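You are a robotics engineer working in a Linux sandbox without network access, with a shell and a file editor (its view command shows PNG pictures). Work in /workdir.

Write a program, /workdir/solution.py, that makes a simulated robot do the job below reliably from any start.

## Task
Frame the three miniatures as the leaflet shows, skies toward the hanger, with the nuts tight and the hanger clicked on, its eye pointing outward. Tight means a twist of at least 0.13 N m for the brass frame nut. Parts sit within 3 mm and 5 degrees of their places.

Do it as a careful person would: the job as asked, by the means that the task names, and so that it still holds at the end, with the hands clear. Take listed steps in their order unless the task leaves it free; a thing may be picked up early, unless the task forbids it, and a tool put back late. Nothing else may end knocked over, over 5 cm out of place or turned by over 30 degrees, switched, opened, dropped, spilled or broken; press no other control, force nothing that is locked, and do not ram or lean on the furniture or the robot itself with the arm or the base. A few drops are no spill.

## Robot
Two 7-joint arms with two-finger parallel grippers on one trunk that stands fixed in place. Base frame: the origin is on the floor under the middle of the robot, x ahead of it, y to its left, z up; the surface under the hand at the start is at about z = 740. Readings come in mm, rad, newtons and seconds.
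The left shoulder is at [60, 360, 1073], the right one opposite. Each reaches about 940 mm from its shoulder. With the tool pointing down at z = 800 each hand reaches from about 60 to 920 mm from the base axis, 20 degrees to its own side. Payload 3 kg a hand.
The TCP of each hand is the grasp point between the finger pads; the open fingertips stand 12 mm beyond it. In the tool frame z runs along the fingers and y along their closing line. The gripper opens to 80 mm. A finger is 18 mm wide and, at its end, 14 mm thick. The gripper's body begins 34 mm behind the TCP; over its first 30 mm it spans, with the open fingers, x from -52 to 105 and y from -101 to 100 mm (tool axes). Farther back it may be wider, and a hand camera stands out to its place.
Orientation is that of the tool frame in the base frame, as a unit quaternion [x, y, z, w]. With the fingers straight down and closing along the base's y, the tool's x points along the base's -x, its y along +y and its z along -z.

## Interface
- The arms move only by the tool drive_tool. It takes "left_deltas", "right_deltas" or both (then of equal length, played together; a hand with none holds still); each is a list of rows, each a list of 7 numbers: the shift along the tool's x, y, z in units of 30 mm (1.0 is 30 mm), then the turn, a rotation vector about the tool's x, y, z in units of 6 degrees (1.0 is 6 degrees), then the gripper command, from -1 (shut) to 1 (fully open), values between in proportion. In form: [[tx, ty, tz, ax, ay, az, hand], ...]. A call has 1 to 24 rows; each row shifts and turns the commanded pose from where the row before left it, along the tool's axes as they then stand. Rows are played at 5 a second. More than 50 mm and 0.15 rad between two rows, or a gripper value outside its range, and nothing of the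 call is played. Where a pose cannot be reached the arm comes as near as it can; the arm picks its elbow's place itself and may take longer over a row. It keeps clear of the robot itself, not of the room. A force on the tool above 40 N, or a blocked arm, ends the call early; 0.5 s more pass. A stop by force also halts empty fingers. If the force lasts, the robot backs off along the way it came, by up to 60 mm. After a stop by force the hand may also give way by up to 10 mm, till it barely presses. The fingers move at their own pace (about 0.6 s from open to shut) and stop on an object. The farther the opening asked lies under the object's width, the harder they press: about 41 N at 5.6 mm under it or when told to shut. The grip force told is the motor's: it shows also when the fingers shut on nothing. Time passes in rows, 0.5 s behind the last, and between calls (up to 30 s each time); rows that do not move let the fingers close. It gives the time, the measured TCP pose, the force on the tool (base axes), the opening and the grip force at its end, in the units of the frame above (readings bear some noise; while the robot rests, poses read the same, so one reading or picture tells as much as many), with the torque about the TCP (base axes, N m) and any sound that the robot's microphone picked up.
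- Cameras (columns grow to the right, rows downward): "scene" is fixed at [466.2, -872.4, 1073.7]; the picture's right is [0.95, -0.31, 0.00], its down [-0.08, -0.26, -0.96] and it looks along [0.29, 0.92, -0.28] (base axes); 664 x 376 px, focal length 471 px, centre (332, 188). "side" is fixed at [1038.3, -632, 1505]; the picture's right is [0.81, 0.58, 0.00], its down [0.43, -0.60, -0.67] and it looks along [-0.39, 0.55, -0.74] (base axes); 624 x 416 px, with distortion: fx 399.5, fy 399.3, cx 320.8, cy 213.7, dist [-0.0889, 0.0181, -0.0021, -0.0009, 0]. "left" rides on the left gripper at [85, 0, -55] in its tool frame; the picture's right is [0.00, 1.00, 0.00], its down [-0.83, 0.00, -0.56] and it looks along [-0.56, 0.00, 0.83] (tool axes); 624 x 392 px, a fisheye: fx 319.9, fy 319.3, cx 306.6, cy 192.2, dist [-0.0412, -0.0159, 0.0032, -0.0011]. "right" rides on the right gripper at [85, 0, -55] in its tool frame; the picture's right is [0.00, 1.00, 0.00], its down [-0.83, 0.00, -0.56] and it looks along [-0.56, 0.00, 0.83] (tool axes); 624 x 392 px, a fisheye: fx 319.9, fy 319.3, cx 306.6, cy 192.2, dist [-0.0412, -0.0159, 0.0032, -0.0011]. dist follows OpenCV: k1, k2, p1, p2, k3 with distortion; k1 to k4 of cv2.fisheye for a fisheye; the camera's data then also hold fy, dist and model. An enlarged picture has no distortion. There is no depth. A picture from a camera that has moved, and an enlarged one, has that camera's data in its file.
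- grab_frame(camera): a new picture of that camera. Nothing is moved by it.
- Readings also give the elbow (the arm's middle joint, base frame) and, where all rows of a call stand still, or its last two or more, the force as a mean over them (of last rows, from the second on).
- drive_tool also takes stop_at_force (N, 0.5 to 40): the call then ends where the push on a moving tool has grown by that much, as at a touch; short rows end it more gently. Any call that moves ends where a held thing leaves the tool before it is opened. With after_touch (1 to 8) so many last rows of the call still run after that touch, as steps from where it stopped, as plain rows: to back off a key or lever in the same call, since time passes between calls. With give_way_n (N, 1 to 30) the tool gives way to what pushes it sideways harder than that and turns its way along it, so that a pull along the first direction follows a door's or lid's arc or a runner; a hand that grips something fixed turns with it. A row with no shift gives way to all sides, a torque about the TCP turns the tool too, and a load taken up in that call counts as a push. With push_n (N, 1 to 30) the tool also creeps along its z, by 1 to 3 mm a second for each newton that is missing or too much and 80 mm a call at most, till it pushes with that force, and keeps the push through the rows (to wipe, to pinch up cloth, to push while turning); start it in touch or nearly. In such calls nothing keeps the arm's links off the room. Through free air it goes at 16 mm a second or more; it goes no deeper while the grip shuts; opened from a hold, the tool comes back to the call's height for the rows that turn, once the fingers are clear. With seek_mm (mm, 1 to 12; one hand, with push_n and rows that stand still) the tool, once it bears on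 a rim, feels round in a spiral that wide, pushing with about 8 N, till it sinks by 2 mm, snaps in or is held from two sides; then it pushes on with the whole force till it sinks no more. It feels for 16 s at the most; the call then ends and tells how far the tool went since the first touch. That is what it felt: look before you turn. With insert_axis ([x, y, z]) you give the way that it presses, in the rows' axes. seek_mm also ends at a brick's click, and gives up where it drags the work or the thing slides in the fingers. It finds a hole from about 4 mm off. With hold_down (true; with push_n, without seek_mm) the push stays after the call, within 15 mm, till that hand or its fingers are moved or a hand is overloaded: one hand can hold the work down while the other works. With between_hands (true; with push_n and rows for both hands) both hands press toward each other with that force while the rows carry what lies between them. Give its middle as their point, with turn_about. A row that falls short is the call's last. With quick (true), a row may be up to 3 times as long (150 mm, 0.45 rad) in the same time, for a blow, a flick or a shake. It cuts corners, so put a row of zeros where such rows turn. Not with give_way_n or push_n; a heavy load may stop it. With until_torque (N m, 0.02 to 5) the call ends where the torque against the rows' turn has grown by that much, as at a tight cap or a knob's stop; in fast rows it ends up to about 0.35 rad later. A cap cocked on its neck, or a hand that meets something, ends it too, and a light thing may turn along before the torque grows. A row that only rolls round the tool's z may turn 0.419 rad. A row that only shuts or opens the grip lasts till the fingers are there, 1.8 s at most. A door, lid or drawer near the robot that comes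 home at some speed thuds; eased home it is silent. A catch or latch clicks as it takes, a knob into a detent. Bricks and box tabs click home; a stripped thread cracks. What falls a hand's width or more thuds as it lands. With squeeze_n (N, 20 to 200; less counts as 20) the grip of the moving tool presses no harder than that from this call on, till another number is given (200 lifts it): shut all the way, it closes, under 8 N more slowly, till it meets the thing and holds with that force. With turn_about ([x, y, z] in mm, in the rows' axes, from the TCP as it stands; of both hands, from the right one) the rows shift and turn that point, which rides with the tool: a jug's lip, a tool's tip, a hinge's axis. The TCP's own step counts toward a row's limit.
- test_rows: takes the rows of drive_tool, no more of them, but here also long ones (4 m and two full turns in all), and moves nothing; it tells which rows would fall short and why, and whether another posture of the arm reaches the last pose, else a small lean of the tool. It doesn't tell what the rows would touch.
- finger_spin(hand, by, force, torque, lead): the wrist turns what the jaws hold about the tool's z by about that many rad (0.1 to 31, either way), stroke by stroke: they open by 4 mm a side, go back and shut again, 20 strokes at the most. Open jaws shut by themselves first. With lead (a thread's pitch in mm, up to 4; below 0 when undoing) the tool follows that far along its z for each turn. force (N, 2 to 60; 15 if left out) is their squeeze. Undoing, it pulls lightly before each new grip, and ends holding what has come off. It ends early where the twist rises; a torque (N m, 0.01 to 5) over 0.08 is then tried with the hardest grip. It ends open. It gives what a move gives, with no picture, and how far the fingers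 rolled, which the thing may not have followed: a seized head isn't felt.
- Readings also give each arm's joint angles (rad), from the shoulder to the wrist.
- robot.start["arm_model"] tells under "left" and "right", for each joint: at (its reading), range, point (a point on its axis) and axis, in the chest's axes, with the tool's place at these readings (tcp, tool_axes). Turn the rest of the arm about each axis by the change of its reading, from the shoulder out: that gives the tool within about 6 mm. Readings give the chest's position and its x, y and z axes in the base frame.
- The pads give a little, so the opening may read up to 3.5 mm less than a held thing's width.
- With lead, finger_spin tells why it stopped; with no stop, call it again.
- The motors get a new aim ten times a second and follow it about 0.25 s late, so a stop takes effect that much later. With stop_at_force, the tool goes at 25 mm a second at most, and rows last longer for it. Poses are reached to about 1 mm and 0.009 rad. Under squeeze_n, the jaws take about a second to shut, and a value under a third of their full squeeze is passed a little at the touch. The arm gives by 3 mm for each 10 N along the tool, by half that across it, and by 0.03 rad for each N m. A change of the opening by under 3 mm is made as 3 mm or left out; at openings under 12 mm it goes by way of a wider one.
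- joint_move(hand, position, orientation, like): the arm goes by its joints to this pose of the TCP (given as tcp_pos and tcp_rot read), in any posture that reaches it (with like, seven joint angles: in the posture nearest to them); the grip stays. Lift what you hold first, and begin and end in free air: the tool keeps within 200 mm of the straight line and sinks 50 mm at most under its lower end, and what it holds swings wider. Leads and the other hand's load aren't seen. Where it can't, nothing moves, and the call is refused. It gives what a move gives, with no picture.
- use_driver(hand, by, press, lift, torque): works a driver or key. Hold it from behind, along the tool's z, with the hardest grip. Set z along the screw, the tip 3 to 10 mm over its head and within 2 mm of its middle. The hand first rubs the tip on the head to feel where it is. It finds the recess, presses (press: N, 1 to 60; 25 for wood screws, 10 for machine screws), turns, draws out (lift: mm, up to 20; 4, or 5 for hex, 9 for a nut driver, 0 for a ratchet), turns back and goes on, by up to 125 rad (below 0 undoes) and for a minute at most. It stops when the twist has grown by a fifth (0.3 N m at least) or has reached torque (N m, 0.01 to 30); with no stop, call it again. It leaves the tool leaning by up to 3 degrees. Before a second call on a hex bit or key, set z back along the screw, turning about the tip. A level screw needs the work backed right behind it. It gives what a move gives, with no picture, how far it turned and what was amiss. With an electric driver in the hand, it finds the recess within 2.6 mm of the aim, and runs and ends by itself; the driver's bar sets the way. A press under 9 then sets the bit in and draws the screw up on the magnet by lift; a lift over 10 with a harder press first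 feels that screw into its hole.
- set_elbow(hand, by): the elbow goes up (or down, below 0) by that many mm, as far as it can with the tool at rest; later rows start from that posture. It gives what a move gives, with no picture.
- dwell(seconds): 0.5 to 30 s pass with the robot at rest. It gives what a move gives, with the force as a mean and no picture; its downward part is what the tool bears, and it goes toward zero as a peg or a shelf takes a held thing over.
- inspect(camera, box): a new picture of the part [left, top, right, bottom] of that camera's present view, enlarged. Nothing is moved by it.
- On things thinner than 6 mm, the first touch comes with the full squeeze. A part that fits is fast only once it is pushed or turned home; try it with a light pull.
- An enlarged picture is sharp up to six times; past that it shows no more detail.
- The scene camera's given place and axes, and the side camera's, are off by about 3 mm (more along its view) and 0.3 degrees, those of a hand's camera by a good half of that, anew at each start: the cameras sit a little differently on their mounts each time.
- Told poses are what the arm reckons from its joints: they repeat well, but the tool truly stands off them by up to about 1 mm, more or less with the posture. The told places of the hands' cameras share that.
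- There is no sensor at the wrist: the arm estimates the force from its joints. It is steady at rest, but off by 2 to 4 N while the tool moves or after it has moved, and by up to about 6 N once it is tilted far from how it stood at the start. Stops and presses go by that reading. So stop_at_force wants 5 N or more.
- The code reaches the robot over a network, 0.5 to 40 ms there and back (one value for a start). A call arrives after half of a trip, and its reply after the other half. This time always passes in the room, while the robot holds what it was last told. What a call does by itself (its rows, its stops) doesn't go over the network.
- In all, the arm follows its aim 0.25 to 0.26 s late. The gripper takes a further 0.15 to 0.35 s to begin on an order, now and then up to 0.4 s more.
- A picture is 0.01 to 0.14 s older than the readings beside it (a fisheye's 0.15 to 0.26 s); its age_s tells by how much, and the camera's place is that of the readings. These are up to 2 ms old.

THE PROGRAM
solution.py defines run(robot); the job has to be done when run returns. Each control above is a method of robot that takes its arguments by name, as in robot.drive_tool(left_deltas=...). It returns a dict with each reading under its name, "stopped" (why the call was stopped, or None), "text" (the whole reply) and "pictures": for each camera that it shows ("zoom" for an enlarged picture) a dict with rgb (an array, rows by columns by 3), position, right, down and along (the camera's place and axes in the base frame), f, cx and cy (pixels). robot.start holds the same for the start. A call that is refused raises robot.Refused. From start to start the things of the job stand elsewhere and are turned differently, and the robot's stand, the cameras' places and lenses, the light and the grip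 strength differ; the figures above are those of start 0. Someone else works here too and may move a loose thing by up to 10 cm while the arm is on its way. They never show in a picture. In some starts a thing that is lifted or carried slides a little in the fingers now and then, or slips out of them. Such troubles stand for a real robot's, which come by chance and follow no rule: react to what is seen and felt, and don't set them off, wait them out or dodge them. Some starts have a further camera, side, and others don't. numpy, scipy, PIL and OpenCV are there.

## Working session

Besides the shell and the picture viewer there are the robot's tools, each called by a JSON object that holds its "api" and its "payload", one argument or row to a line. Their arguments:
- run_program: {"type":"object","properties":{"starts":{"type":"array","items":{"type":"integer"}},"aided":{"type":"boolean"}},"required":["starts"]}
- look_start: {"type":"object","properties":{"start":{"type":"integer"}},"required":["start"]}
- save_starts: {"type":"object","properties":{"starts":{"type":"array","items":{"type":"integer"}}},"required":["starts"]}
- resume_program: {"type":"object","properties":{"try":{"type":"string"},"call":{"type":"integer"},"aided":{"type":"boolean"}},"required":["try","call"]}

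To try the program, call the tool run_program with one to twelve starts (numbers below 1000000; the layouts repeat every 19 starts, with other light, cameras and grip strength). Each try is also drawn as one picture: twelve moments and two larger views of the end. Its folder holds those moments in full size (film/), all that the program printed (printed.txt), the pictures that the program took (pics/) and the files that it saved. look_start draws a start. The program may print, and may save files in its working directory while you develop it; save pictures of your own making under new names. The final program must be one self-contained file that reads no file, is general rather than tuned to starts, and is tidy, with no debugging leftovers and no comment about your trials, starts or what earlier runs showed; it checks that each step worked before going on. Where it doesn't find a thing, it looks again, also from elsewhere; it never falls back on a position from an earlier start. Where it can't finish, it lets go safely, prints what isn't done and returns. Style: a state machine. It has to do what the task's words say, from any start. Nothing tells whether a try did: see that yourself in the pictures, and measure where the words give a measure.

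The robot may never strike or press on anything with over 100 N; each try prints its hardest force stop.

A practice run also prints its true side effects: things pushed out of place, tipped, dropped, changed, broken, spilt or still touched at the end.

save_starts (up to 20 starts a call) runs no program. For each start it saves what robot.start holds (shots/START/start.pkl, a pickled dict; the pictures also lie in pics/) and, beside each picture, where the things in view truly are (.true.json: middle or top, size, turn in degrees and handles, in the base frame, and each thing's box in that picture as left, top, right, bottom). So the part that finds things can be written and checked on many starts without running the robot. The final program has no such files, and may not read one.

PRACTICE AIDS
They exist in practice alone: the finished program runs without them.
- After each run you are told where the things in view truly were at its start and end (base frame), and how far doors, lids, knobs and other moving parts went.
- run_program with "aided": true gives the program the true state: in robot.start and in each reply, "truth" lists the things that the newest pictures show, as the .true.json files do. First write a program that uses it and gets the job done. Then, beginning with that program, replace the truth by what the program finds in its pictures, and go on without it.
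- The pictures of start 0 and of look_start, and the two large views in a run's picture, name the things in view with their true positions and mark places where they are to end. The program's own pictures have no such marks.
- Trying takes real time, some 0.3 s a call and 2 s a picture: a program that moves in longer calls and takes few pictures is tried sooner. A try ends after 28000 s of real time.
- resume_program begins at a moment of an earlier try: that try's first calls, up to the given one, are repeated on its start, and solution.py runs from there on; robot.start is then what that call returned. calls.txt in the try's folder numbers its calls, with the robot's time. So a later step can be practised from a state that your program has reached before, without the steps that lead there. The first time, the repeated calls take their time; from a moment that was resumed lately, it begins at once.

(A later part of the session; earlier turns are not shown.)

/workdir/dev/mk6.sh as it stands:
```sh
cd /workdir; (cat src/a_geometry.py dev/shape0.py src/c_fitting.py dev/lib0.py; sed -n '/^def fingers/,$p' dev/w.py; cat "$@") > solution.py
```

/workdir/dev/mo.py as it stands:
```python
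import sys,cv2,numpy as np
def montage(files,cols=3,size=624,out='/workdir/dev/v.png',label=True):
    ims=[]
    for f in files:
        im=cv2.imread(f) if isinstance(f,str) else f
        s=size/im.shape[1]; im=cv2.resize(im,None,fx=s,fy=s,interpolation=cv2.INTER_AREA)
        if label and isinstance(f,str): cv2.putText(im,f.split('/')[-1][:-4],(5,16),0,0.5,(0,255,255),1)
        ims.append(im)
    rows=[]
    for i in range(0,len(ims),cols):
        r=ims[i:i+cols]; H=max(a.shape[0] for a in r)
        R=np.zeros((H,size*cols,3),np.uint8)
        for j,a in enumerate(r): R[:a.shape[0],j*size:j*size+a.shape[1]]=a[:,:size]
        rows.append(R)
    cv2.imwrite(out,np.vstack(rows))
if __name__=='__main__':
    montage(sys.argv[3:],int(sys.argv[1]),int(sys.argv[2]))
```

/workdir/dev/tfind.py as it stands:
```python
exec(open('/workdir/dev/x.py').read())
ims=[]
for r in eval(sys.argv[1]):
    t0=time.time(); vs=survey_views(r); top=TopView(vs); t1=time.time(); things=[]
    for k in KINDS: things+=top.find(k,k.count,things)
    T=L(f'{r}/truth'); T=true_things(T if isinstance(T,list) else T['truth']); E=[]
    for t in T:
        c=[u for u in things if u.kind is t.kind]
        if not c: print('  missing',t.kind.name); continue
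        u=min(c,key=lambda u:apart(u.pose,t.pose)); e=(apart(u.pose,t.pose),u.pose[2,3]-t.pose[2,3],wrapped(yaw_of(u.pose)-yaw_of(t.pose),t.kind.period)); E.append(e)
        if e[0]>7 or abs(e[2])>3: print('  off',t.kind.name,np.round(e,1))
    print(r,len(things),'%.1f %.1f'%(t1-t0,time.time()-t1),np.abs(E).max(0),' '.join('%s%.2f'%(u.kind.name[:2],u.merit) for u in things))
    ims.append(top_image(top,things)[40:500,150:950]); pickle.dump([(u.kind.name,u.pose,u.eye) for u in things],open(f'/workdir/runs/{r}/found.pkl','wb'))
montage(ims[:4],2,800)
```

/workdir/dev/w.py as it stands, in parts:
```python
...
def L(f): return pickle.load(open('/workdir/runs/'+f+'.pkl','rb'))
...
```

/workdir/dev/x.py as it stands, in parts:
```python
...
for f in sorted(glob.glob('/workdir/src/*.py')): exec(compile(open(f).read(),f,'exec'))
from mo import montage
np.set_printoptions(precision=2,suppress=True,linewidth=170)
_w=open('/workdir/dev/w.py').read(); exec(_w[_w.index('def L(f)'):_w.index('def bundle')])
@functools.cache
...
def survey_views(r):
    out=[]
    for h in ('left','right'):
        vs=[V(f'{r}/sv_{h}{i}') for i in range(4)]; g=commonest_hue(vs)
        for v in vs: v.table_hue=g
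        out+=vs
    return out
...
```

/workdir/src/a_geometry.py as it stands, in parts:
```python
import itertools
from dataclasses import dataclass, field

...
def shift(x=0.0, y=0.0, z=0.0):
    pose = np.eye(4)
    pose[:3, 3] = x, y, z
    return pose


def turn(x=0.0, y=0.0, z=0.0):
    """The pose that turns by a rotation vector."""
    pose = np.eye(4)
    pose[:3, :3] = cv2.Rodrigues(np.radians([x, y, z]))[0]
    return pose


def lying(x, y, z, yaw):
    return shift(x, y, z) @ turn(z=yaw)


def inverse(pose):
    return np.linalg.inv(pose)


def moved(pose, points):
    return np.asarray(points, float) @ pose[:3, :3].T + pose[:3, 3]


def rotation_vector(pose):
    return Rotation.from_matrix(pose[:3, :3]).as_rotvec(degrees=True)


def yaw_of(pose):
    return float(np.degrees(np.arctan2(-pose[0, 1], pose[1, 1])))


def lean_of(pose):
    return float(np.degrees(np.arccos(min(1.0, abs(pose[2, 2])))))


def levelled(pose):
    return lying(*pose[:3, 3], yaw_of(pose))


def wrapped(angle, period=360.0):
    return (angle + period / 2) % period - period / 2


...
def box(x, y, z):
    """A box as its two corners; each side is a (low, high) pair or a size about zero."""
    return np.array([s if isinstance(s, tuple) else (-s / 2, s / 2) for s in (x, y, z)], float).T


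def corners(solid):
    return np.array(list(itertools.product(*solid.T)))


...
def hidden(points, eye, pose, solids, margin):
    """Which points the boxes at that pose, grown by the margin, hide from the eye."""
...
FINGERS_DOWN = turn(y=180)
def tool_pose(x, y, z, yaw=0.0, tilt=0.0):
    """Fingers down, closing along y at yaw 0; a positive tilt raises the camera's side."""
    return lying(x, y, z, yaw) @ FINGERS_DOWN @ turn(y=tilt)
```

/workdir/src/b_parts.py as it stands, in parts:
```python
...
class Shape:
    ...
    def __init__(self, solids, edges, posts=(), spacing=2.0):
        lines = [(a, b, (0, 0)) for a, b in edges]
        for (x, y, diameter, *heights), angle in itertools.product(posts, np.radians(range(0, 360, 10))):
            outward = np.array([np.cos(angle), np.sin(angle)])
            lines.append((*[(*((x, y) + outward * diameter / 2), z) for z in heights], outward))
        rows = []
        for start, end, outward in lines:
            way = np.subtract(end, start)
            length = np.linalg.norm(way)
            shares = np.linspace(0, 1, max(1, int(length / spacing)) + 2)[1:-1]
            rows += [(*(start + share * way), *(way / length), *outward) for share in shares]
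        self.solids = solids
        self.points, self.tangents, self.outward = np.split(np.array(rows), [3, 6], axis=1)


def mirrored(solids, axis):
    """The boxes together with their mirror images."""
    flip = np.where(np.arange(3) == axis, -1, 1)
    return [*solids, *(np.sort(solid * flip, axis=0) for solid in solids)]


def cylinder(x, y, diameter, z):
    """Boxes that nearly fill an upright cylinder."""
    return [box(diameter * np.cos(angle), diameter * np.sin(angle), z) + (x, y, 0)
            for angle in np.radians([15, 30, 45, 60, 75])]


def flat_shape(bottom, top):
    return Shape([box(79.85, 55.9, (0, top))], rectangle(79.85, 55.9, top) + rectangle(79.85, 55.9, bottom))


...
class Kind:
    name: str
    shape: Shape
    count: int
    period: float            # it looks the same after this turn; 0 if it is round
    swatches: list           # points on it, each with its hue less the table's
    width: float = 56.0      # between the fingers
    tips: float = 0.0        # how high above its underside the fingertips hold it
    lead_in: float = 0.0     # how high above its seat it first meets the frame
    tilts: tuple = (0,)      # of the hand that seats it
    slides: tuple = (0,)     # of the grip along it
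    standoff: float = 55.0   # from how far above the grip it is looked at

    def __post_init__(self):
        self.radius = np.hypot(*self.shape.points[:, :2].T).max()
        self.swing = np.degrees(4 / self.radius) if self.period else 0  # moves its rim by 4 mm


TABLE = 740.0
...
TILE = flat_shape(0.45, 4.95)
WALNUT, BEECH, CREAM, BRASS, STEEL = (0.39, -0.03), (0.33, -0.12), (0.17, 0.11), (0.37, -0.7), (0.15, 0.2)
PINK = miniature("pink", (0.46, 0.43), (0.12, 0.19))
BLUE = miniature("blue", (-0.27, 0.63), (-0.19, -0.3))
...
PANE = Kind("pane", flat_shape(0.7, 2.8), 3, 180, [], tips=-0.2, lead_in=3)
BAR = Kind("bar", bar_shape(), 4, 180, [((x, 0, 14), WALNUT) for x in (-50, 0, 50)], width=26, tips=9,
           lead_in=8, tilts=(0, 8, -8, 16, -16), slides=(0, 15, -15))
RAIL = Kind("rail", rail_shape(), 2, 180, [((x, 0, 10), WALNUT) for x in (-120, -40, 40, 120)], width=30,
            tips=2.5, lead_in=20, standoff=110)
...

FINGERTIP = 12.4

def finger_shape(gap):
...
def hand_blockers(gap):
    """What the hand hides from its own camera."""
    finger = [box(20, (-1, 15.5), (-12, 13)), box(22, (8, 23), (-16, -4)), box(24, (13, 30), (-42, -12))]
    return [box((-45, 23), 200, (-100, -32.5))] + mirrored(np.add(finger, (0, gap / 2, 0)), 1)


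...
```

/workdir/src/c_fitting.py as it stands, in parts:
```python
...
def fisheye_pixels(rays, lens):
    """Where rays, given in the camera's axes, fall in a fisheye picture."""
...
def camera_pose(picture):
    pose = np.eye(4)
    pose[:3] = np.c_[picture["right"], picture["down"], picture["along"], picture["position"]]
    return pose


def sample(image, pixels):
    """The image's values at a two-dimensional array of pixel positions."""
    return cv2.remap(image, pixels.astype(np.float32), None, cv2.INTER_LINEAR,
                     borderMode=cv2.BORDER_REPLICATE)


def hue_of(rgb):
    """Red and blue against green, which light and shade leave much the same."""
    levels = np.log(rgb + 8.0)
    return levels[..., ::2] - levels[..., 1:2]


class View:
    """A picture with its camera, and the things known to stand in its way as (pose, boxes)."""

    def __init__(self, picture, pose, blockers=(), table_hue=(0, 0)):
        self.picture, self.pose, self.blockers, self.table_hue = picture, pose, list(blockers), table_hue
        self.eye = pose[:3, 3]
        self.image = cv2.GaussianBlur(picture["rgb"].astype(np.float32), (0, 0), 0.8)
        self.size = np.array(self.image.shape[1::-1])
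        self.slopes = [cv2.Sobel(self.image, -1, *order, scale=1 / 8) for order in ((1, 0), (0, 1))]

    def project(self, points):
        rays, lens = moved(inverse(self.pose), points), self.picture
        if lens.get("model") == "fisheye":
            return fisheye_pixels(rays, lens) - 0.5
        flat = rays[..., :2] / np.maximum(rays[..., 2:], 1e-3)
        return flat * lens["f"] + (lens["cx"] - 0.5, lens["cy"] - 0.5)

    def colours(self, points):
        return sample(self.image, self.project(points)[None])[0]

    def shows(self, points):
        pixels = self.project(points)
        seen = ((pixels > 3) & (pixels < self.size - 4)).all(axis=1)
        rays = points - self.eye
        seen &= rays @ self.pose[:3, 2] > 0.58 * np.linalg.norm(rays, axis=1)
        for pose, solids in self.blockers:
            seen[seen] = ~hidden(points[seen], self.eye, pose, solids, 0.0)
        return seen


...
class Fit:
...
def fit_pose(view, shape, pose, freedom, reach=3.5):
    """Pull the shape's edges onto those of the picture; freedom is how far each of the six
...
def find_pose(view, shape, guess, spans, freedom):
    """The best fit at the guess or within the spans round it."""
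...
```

View /workdir/dev/v.png

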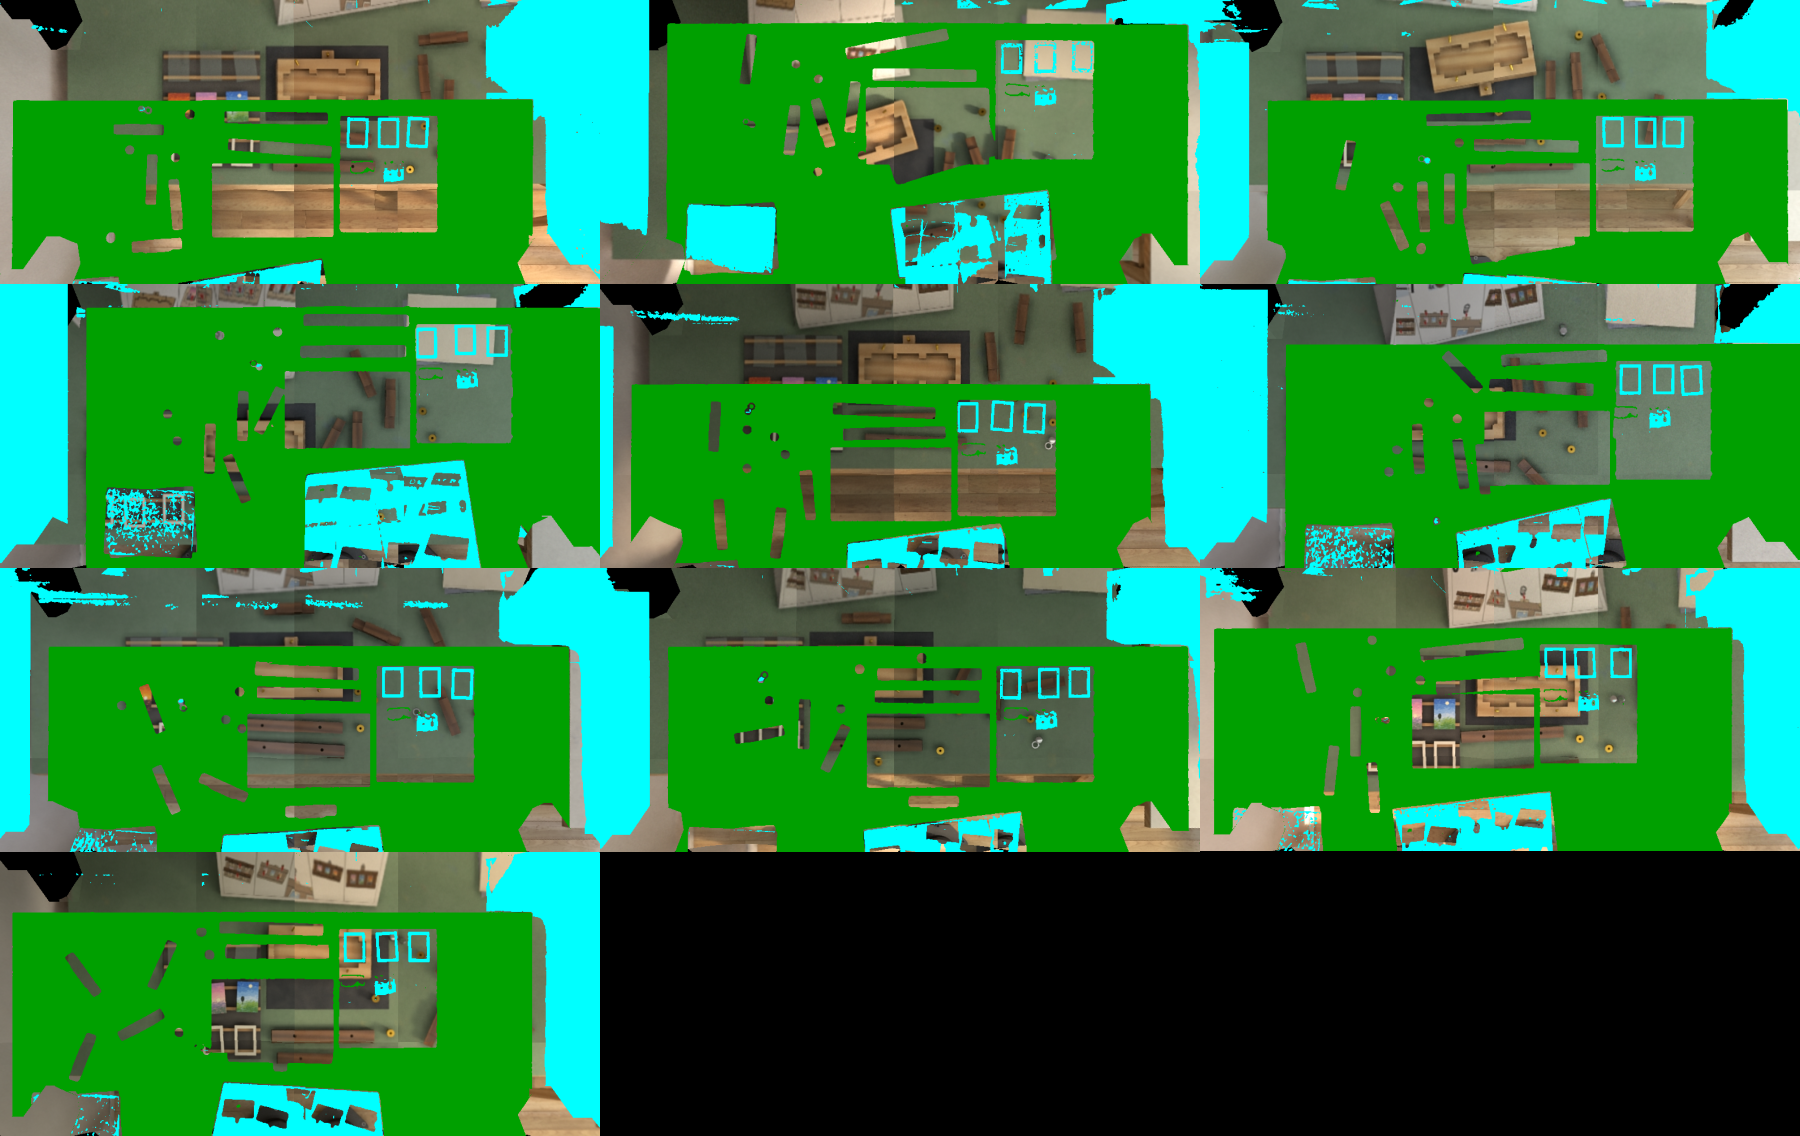

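```bash
cd /workdir && python3 - <<'E'
p='src/c_fitting.py'; s=open(p).read()
a=s.index('def hue_of'); b=s.index('class View')
s=s[:a]+'''def tint_of(rgb):
    """Red and blue against green, which light and shade leave much the same, then the brightness."""
    return np.log(rgb + 8.0) @ np.float32([[1, 0, 0], [-1, -1, 0.3], [0, 1, 0]])


'''+s[b:]
s=s.replace('''    def __init__(self, picture, pose, blockers=(), table_hue=(0, 0)):
        self.picture, self.pose, self.blockers, self.table_hue = picture, pose, list(blockers), table_hue
''','''    def __init__(self, picture, pose, blockers=(), table_tint=None):
        self.picture, self.pose, self.blockers, self.table_tint = picture, pose, list(blockers), table_tint
''')
open(p,'w').write(s)

p='src/b_parts.py'; s=open(p).read()
s=s.replace('''WALNUT, BEECH, CREAM, BRASS, STEEL = (0.39, -0.03), (0.33, -0.12), (0.17, 0.11), (0.37, -0.7), (0.15, 0.2)
''','''WALNUT, BEECH, CREAM = (0.39, -0.03, -0.14), (0.33, -0.12, 0.03), (0.17, 0.11)
BRASS, STEEL = (0.37, -0.7), (0.15, 0.2)
''').replace("each with its hue less","each with its tint less")
s=s.replace('''        self.points, self.tangents, self.outward = np.split(np.array(rows), [3, 6], axis=1)
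''','''        self.points, self.tangents, self.outward = np.split(np.array(rows), [3, 6], axis=1)

    def bounds(self, margin):
        return np.array([self.points.min(axis=0) - margin, self.points.max(axis=0) + margin])

    def covered(self, other, pose):
        """This shape, hidden where the other one lies on it."""
        shape = copy.copy(self)
        shape.solids = self.solids + [np.sort(moved(pose, solid), axis=0) for solid in other.solids]
        return shape

    def joined(self, other, pose):
        shape = self.covered(other, pose)
        shape.points = np.r_[self.points, moved(pose, other.points)]
        shape.tangents = np.r_[self.tangents, other.tangents @ pose[:3, :3].T]
        shape.outward = np.r_[self.outward, other.outward @ pose[:2, :2].T]
        return shape
''')
open(p,'w').write(s)
p='src/a_geometry.py'; s=open(p).read()
s=s.replace("import itertools\nfrom dataclasses import dataclass, field","import copy\nimport itertools\nfrom dataclasses import dataclass, replace")
open(p,'w').write(s)
E
cat > src/d_finding.py <<'E'


# ------------------------------------------------------------------ finding things

@dataclass(eq=False)
class Thing:
    kind: Kind
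    pose: np.ndarray
    eye: np.ndarray = None  # where it was seen from, if its distance from there is uncertain


def grid(xs, ys, z):
    return np.stack([*np.meshgrid(xs, ys, indexing="ij"), np.full((len(xs), len(ys)), z)], axis=-1)


def note_table_tints(views):
    """Find the table's tint in each view of one camera; its hue is the commonest one."""
    points = grid(np.arange(450, 900, 6.0), np.arange(-450, 650, 6.0), TABLE).reshape(-1, 3)
    tints = [tint_of(view.colours(points[view.shows(points)])) for view in views]
    counts, *bins = np.histogram2d(*np.concatenate(tints)[:, :2].T, bins=100, range=[(-1, 1)] * 2)
    peak = np.unravel_index(cv2.GaussianBlur(counts, (0, 0), 2).argmax(), counts.shape)
    hue = [bins[k][peak[k]] + 0.01 for k in (0, 1)]
    for view, tint in zip(views, tints):
        misses = np.hypot(*(tint[:, :2] - hue).T)
        view.table_tint = np.median(tint[misses < misses.min() + 0.08], axis=0)


class TopView:
    """The table as seen from straight above, each part of it from the nearest view."""
    PITCH, HEIGHT = 1.5, TABLE + 14

    def __init__(self, views):
        self.views = views
        self.points = grid(np.arange(250, 1080, self.PITCH), np.arange(-720, 870, self.PITCH), self.HEIGHT)
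        size = self.points.shape[:2]
        self.source, self.bare, nearest = np.full(size, -1), np.zeros(size, bool), np.full(size, 550.0)
        self.edges, self.haze = np.zeros((2, *size, 2), np.float32)
        for index, view in enumerate(views):
            distance = np.linalg.norm(self.points[..., :2] - view.eye[:2], axis=2)
            best = distance < nearest
            best[best] = view.shows(self.points[best])
            rgb = sample(view.image, view.project(self.points))
            tints = tint_of(cv2.blur(rgb, (3, 3))[best]) - view.table_tint
            nearest[best], self.source[best] = distance[best], index
            self.bare[best] = np.hypot(tints[:, 0], tints[:, 1]) < 0.13
            self.edges[best], self.haze[best] = (layer[best] for layer in self.edge_fields(rgb))

    @staticmethod
    def edge_fields(rgb):
        """Edges as vectors about 1 long: all of them, at twice the angle at which they run, and
        those of blue, which glass brightens, running with the brighter side to their left."""
        levels = np.log(rgb + 20)
        dx, dy = (cv2.Sobel(levels, -1, *order, scale=1 / 8) for order in ((0, 1), (1, 0)))
        energy = dx * dx + dy * dy + 0.02 ** 2
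        doubled = np.dstack([(dy * dy - dx * dx).sum(axis=2), -2 * (dx * dy).sum(axis=2)])
        return (doubled / energy.sum(axis=2, keepdims=True),
                np.dstack([dy[..., 2], -dx[..., 2]]) / np.sqrt(energy[..., 2:]))

    def matches(self, kind):
        """The places where the outline of that kind of thing shows, the clearest first."""
        shape, stride = kind.shape, 1 if kind.radius < 60 else 2
        pitch = self.PITCH * stride
        edges, fold = (self.haze, 1) if kind is PANE else (self.edges, 2)
        edges = 100 * cv2.GaussianBlur(edges, (0, 0), 0.7 * stride)[::stride, ::stride]
        border, (rows, columns, _) = int(kind.radius / pitch) + 2, edges.shape
        layers = [np.pad((edges @ (np.cos(angle), np.sin(angle))).astype(np.int16), border)
                  for angle in np.radians(np.arange(0, 360, 10 * fold))]
        on_top = np.flatnonzero((shape.tangents[:, 2] == 0) & (shape.points[:, 2] > 1)
                                & ~hidden(shape.points, (0, 0, 1e5), np.eye(4), shape.solids, -0.2))
        on_top = on_top[np.linspace(0, len(on_top) - 1, 50 * stride).astype(int)]
        best, best_yaw = np.zeros((rows, columns), np.int16), np.zeros((rows, columns))
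        for yaw in np.arange(0, max(kind.period, 1), np.degrees(1.7 * pitch / kind.radius)):
            cells = np.round(moved(turn(z=yaw), shape.points[on_top])[:, :2] / pitch).astype(int) + border
            headings = np.degrees(np.arctan2(shape.tangents[on_top, 1], shape.tangents[on_top, 0])) + yaw
            score = np.zeros_like(best)
            for (row, column), heading in zip(cells, headings):
                score += layers[round(heading / 10) % len(layers)][row:row + rows, column:column + columns]
            best_yaw[score > best] = yaw
            best = np.maximum(best, score)
        points, source = self.points[::stride, ::stride], self.source[::stride, ::stride]
        peaks = (best == cv2.dilate(best, np.ones((9, 9)))) & (best > 25 * len(on_top)) & (source >= 0)
        for cell in sorted(map(tuple, np.argwhere(peaks)), key=lambda cell: -best[cell]):
            view = self.views[source[cell]]
            pose = lying(*points[cell], best_yaw[cell]) @ shift(z=-shape.points[on_top, 2].max())
            yield view, at_height(pose, view.eye, max(pose[2, 3], TABLE))

    def find(self, kind, count, known):
        """Up to so many things of that kind, other than the known ones, the surest first."""
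        sightings, sure = [], []
        for view, guess in itertools.islice(self.matches(kind), 150):
            if len(sure) >= count or len(sightings) > count + 12:
                break
            guess = min((guess, guess @ turn(z=180)), key=lambda pose: unlikeness(view, kind, pose))
            if unlikeness(view, kind, guess) > 1.5 or is_known(kind, guess, known + sure):
                continue
            freedom = (3, 3, kind.radius / 20, 0, 0, kind.swing)
            fit = find_pose(view, kind.shape, guess, (3, 3, 0, 0, 0, kind.swing), freedom)
            merit = fit.support - 0.4 * unlikeness(view, kind, fit.pose) ** 2
            sightings.append((merit, Thing(kind, fit.pose, view.eye)))
            if merit > 0.8:
                sure.append(sightings[-1][1])
        found = []
        for merit, thing in sorted(sightings, key=lambda sighting: -sighting[0]):
            if merit > 0.15 and len(found) < count and not is_known(kind, thing.pose, known + found):
                found.append(thing)
                thing.merit = merit  # DEV
        return found


def at_height(pose, eye, z):
    """The pose, slid to that height along the line of sight."""
    ray = pose[:3, 3] - eye
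    return shift(*ray * (z - pose[2, 3]) / ray[2]) @ pose


def is_known(kind, pose, things):
    """Whether one of the things lies in that place, and might be mistaken for that kind."""
    for thing in things:
        offset = np.abs(inverse(thing.pose) @ pose)[:2, 3]
        if thing.kind is kind or (kind, thing.kind) == (BAR, RAIL):
            if (offset < 0.8 * thing.kind.shape.bounds(0)[1, :2]).all():
                return True
        elif abs(thing.kind.radius - kind.radius) < 20 and offset.max() < 10:
            return True
    return False


def unlikeness(view, kind, pose):
    """How far the colours at that pose are from those of that kind; under 1 they agree."""
    if kind is PANE:
        rim = kind.shape.points
        inward = np.cross((0, 0, 1), kind.shape.tangents) * 3
        inside, outside = (view.colours(moved(pose, rim + step))[:, 2] for step in (inward, -inward))
        return 3 * np.mean(inside < 1.04 * outside)
    patch = grid(*[np.linspace(-0.1, 0.1, 5) * min(kind.radius, 50)] * 2, 0.0).reshape(-1, 3)
    misses = []
    for point, tint in kind.swatches:
        seen = np.median(tint_of(view.colours(moved(pose, patch + point))), axis=0) - view.table_tint
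        misses.append(np.linalg.norm(seen[:len(tint)] - tint) / (0.07 + 0.3 * np.hypot(*tint[:2])))
    return np.mean(misses)


def examine(view, thing):
    """The thing's pose in a close view, or None. It may lie on something else, or lean on it."""
    kind, eye = thing.kind, view.eye if thing.eye is None else thing.eye
    places = [at_height(levelled(thing.pose), eye, TABLE + z) for z in (2, 12, 22, 32)]
    leans = [turn(z=way) @ turn(x=lean) @ turn(z=-way) for lean in (9, 18) for way in range(0, 360, 45)]
    best = Fit(thing.pose, 0.0, None)
    for guess in [thing.pose, *places, *(place @ lean for lean in leans for place in places[1:3])]:
        fit = find_pose(view, kind.shape, guess, (7, 7, 5, 0, 0, 1.2 * kind.swing), (3, 3, 2, 3, 3, kind.swing))
        best = max(best, fit, key=lambda fit: fit.support)
        if best.support > 0.78:
            break
    log("examine", kind.name, best.support, (inverse(thing.pose) @ best.pose)[:3, 3], best.pose[:3, 3], lean_of(best.pose))  # DEV
    if best.support < 0.62:
        return None
    if kind.radius * np.radians(lean_of(best.pose)) < 1.2:
        return fit_pose(view, kind.shape, levelled(best.pose), (1, 1, 1, 0, 0, kind.swing)).pose
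    return best.pose
E
cat > src/e_arm.py <<'E'


# ------------------------------------------------------------------ an arm

class Setback(Exception):
    """A step went wrong; the job goes on from a fresh look at the table."""


@dataclass
class Load:
    kind: Kind
    pose: np.ndarray  # in the tool's axes
    gap: float        # between the fingers that hold it


class Arm:
    """One arm with its gripper and camera. The aim is the pose last commanded."""
    WRIST, WRIST_OFFSET = 207, 88

    def __init__(self, robot, name):
        start = robot.start
        self.robot, self.name, self.side = robot, name, 1 if name == "left" else -1
        self.shoulder = start["chest position"] + np.dot(start["arm_model"][name]["point"][0], start["chest axes"])
        self.load = self.table_tint = None
        self.read(start)
        self.aim, self.opening = self.pose, OPEN
        self.lens = start["pictures"][name]
        self.mount, self.mount_error = inverse(self.pose) @ camera_pose(self.lens), np.eye(4)
        self.parking = tool_pose(420, 530 * self.side, TABLE + 260)

    def read(self, reply):
        self.pose = shift(*reply[f"{self.name}_tcp_pos"])
        self.pose[:3, :3] = Rotation.from_quat(reply[f"{self.name}_tcp_rot"]).as_matrix()
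        self.gap = reply[f"{self.name}_finger_gap"]
        self.roll = self.side * (np.degrees(reply[f"{self.name}_joint angles"][6]) + 45)
        self.stopped = reply["stopped"] or ""
        if self.load and ("left the tool" in self.stopped or self.gap < self.load.gap - 8):
            lost, self.load, self.aim = self.load.kind, None, self.pose
            raise Setback(f"the {lost.name} slipped out of the fingers")

    # reach

    def stretch(self, pose):
        """The distance from the shoulder to the wrist; the straight arm spans 719."""
        offset = moved(inverse(pose), self.shoulder)
        return np.hypot(offset[2] + self.WRIST, np.hypot(*offset[:2]) - self.WRIST_OFFSET)

    def easy_yaw(self, pose):
        """The yaw that leaves the last joint in the middle of its range."""
        x, y, _ = pose[:3, 3] - self.shoulder
        return np.degrees(np.arctan2(y, x)) - 45 * self.side

    def reaches(self, pose, stretch):
        return (230 < self.stretch(pose) < stretch and self.side * pose[1, 3] > -270
                and abs(wrapped(yaw_of(pose) - self.easy_yaw(pose))) < 145)

    def coordinates(self, pose, roll):
        """Place, lean and yaw of a pose; of all turns of that yaw, the one nearest to the roll."""
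        axis = np.cross(pose[:3, 2], (0, 0, 1))
        lean = axis * lean_of(pose) / (np.linalg.norm(axis) + 1e-9)
        near = self.easy_yaw(pose) + roll
        return np.array([*pose[:3, 3], *lean[:2], near + wrapped(yaw_of(turn(*-lean) @ pose) - near)])

    def path(self, start, goal, step):
        """The poses, one to a row, on the straight way between two poses."""
        turning = abs(wrapped(yaw_of(goal) - yaw_of(start))) > 3
        first = self.coordinates(start, self.roll)
        last = self.coordinates(goal, 0 if turning else first[5] - self.easy_yaw(goal))
        way = last - first
        rows = int(max(np.linalg.norm(way[:3]) / step, (np.hypot(*way[3:5]) + abs(way[5])) / 8)) + 1
        return [shift(*c[:3]) @ turn(*c[3:5]) @ turn(z=c[5]) @ FINGERS_DOWN
                for c in np.linspace(first, last, rows + 1)[1:]]

    # motion

    def play(self, poses, **options):
        """Drive through the poses; tells whether nothing stopped the arm."""
        for first in range(0, len(poses), 24):
            rows = []
            for pose in poses[first:first + 24]:
                step, self.aim = inverse(self.aim) @ pose, pose
                rows.append(np.r_[step[:3, 3] / 30, rotation_vector(step) / 6, 2 * self.opening / OPEN - 1].tolist())
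            self.read(self.robot.drive_tool(**{f"{self.name}_deltas": rows}, **options))
            if self.stopped:
                return False
        return True

    def is_at(self, pose, distance, angle):
        miss = inverse(pose) @ self.pose
        return np.linalg.norm(miss[:3, 3]) < distance and np.linalg.norm(rotation_vector(miss)) < angle

    def move(self, *goals, step=35):
        """Go through free air by way of the goals, and come to rest at the last."""
        poses = [pose for leg in zip((self.aim, *goals), goals) for pose in self.path(*leg, step)]
        if not self.play(poses + poses[-1:] * 2) or not self.is_at(goals[-1], 12, 4):
            self.aim = self.pose
            raise Setback(f"the {self.name} arm fell short of its goal ({self.stopped or 'out of reach'})")
        if not self.is_at(goals[-1], 2.5, 1.2):
            self.aim = self.pose
            self.play([goals[-1]] * 3)

    def settle(self, goal, tolerance):
        """Come down on the goal in small hops, until the joints' friction is made up for."""
        self.move(shift(z=6) @ goal, shift(z=2) @ goal, goal)
        for attempt in range(10):
            miss, twist = self.pose[:3, 3] - goal[:3, 3], wrapped(yaw_of(self.pose) - yaw_of(goal))
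            lever = self.load.kind.radius if self.load else 30
            if max(*np.abs(miss[:2]), min(lever, 76) * np.radians(abs(twist))) < tolerance * (1 + attempt / 8):
                break
            self.aim = shift(*goal[:3, 3] + 0.7 * miss) @ turn(z=0.7 * twist) @ shift(*-goal[:3, 3]) @ goal
            aside = shift(0, 3, 5) @ goal @ turn(z=1.5)
            self.play([aside, aside, shift(z=2) @ goal, goal, goal, goal])
        log("settle", attempt, miss, twist)  # DEV

    def lower(self, z, step, force=5):
        """Go straight down to that height, or until the hand meets something; tells if it did."""
        for _ in range(3):
            start, before = self.aim, self.pose[2, 3]
            poses = self.path(start, shift(z=z - before) @ start, step)
            if not self.play(poses + poses[-1:], stop_at_force=force):
                asked = "as much as was asked" in self.stopped
                self.aim = shift(z=self.pose[2, 3] - start[2, 3]) @ start if asked else self.pose
                return True
            if self.pose[2, 3] < z + 0.25:
                break
        return False

    def lift(self, height):
        """Go straight up, gently at first."""
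        self.move(*(shift(z=z) @ self.aim for z in (3, 8, 16, height) if z <= height), step=20)

    def grip(self, opening):
        self.opening = min(opening, OPEN)
        self.play([self.aim] * 2)

    def spin(self, **options):
        self.load = None
        self.read(self.robot.finger_spin(hand=self.name, **options))
        self.aim, self.opening = self.pose, self.gap

    # sight

    def picture(self, points=None):
        """The camera's whole picture, or the part of it that holds the points, enlarged."""
        if points is None:
            return self.robot.grab_frame(camera=self.name)["pictures"][self.name]
        rays = moved(inverse(self.pose @ self.mount @ self.mount_error), points)
        slopes = np.clip(rays[:, :2] / np.maximum(rays[:, 2:], 10), -1.2, 1.2)
        frame = [(x, y, 1) for y in (slopes[:, 1].min(), slopes[:, 1].max())
                 for x in (slopes[:, 0].min(), slopes[:, 0].max())]
        (us, vs), (height, width, _) = fisheye_pixels(np.array(frame), self.lens).T, self.lens["rgb"].shape
        part = max(*us[::2], 0), max(*vs[:2], 0), min(*us[1::2], width), min(*vs[2:], height)
        return self.robot.inspect(camera=self.name, box=[round(edge) for edge in part])["pictures"]["zoom"]

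    def look(self, points=None):
        picture = self.picture(points)
        return View(picture, camera_pose(picture) @ self.mount_error, [(self.pose, hand_blockers(self.gap))],
                    self.table_tint)

    def calibrate(self):
        """Find how the camera sits on its mount from where it sees the fingers; tells if it did."""
        view = View(self.picture(moved(self.pose, corners(box(20, 120, (-25, 14))))), self.mount)
        fit = find_pose(view, finger_shape(self.gap), np.eye(4), (6, 6, 6, 0, 0, 0), (2, 2, 2, 0.2, 0.2, 0.2))
        log("calibrate", self.name, fit.support, fit.pose[:3, 3], rotation_vector(fit.pose))  # DEV
        if fit.support > 0.7:
            self.mount_error = inverse(fit.pose @ self.mount) @ self.mount
        return fit.support > 0.7
E
sed -i 's/^FINGERTIP = 12.4/FINGERTIP, OPEN = 12.4, 80.0/' src/b_parts.py
python3 - <<'E'
p='/workdir/dev/x.py'; s=open(p).read()
s=s.replace("g=commonest_hue(vs)\n        for v in vs: v.table_hue=g\n","note_table_tints(vs)\n")
s=s.replace("from mo import montage\n","from mo import montage\ndef log(*a): print(*[round(float(x),2) if isinstance(x,float) else x for x in a])\n")
open(p,'w').write(s)
E
export OMP_NUM_THREADS=1 OPENBLAS_NUM_THREADS=1; (python3 dev/tfind.py 'R6[:5]' > /tmp/a.txt 2>&1 &) ; python3 dev/tfind.py 'R6[5:]'; sleep 10; cat /tmp/a.txt; ls runs/008_start34/pics | head -8; head -c 600 runs/008_start34/calls.txt; cat runs/008_start34/pics/*zoom.json | head -c 500; df -h /workdir | tail -1; du -sh runs
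```

```text
006_start8 21 14.9 21.9 [2.3  3.   0.49] fr0.95 ra0.88 ra0.78 ba0.92 ba0.91 ba0.91 ba0.74 pi0.99 bl0.99 or0.92 sp0.99 sp0.99 sp0.99 pa1.00 pa1.00 pa1.00 nu1.00 nu0.99 nu0.99 nu0.85 ha0.62
  off pane [81.4 -2.1 -2.9]
006_start11 21 8.6 19.5 [81.45  3.39  2.87] fr0.81 ra0.86 ra0.65 ba0.95 ba0.85 ba0.84 ba0.82 pi0.99 bl0.96 or0.88 sp1.00 sp1.00 sp1.00 pa1.00 pa0.98 pa0.80 nu0.92 nu0.88 nu0.87 nu0.87 ha0.70
006_start12 21 7.0 25.6 [1.97 2.6  1.23] fr0.78 ra0.95 ra0.86 ba0.84 ba0.81 ba0.80 ba0.75 pi0.99 bl0.98 or0.84 sp1.00 sp1.00 sp0.99 pa1.00 pa0.99 pa0.97 nu0.92 nu0.90 nu0.88 nu0.87 ha0.67
006_start15 21 6.1 22.4 [2.89 3.51 0.81] fr0.95 ra0.95 ra0.69 ba0.96 ba0.93 ba0.90 ba0.62 pi0.99 bl1.00 or0.92 sp1.00 sp0.99 sp0.98 pa1.00 pa1.00 pa1.00 nu0.93 nu0.93 nu0.85 nu0.85 ha0.65
006_start17 21 7.3 24.3 [2.85 7.04 0.64] fr0.77 ra0.95 ra0.83 ba0.87 ba0.86 ba0.71 ba0.61 pi0.99 bl0.99 or0.86 sp1.00 sp0.99 sp0.98 pa1.00 pa1.00 pa0.90 nu0.91 nu0.89 nu0.82 nu0.79 ha0.51
006_start0 21 14.6 14.5 [3.16 5.68 0.76] fr0.92 ra0.99 ra0.89 ba0.95 ba0.90 ba0.85 ba0.84 pi0.97 bl0.97 or0.97 sp1.00 sp1.00 sp1.00 pa0.89 pa0.88 pa0.86 nu0.96 nu0.90 nu0.88 nu0.87 ha0.61
006_start1 21 14.2 16.4 [2.34 3.56 1.38] fr0.85 ra0.95 ra0.89 ba0.95 ba0.94 ba0.89 ba0.69 pi0.82 bl0.96 or0.96 sp0.98 sp0.97 sp0.95 pa1.00 pa1.00 pa1.00 nu0.89 nu0.84 nu0.77 nu0.72 ha0.62
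006_start2 21 9.3 18.1 [3.22 3.4  0.55] fr0.85 ra0.98 ra0.96 ba0.96 ba0.94 ba0.92 ba0.73 pi0.98 bl0.99 or0.92 sp1.00 sp1.00 sp1.00 pa1.00 pa0.99 pa0.96 nu1.00 nu0.98 nu0.94 nu0.88 ha0.75
006_start4 21 10.2 19.6 [2.79 4.37 1.02] fr0.94 ra0.96 ra0.92 ba0.94 ba0.91 ba0.81 ba0.79 pi0.88 bl0.71 or0.88 sp0.98 sp0.97 sp0.97 pa1.00 pa0.97 pa0.94 nu0.93 nu0.91 nu0.89 nu0.86 ha0.59
006_start7 21 7.8 18.0 [3.02 4.77 0.89] fr0.95 ra0.97 ra0.97 ba0.84 ba0.82 ba0.73 ba0.71 pi0.96 bl0.96 or0.95 sp1.00 sp1.00 sp0.99 pa0.99 pa0.98 pa0.89 nu1.00 nu0.99 nu0.90 nu0.89 ha0.64
000_left.json
000_left.png
000_right.json
000_right.png
000_scene.json
000_scene.png
000_side.json
000_side.png
1 2.7 s drive_tool
2 2.8 s inspect
3 4.5 s drive_tool
4 4.5 s inspect
5 8.0 s drive_tool
6 8.0 s inspect
7 10.4 s drive_tool
8 11.9 s drive_tool
9 13.7 s drive_tool
10 15.2 s drive_tool
11 17.5 s drive_tool
12 17.6 s grab_frame
13 17.6 s inspect
14 19.9 s drive_tool
15 21.6 s drive_tool
16 23.4 s drive_tool
17 23.4 s inspect
18 26.9 s drive_tool
19 28.0 s drive_tool
20 29.7 s drive_tool
21 29.7 s inspect
22 32.7 s drive_tool
23 32.7 s inspect
24 34.8 s drive_tool
25 36.3 s drive_tool
26 38.2 s drive_tool
27 39.7 s drive_tool
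28 42.0 s drive_tool
29 42.0 s grab_frame
30 42.1 s inspect
31 44.2 s{"position": [364.4, 519.6, 1055.7], "right": [-0.0003, 1.0, -0.001], "down": [0.8267, 0.0008, 0.5627], "along": [0.5627, -0.0006, -0.8267], "f": 350.4, "cx": 310.9, "cy": 142.9, "age_s": 0.198}{"position": [364.5, -519.8, 1054.5], "right": [-0.0008, 1.0, 0.003], "down": [0.8268, -0.001, 0.5626], "along": [0.5626, 0.003, -0.8268], "f": 348.1, "cx": 316.8, "cy": 140.9, "age_s": 0.167}{"position": [529.5, 221.7, 874.5], "right": [0.0002, 1.0, -0.0011], "down": [0.8271, 0.0004, 0.562], "along": [0./dev/vda        252G  3.3G   78G   4% /
1.6G	runs
```

```bash
cd /workdir && cat > dev/t.py <<'E'
exec(open('/workdir/dev/x.py').read())
ims=[L(f'{r}/{k}')['rgb'][...,::-1].copy() for r in R8[1:] for k in ('3d','6c','6d')]
montage(ims,3,600)
E
python3 dev/t.py
```

```text
(no output)
```

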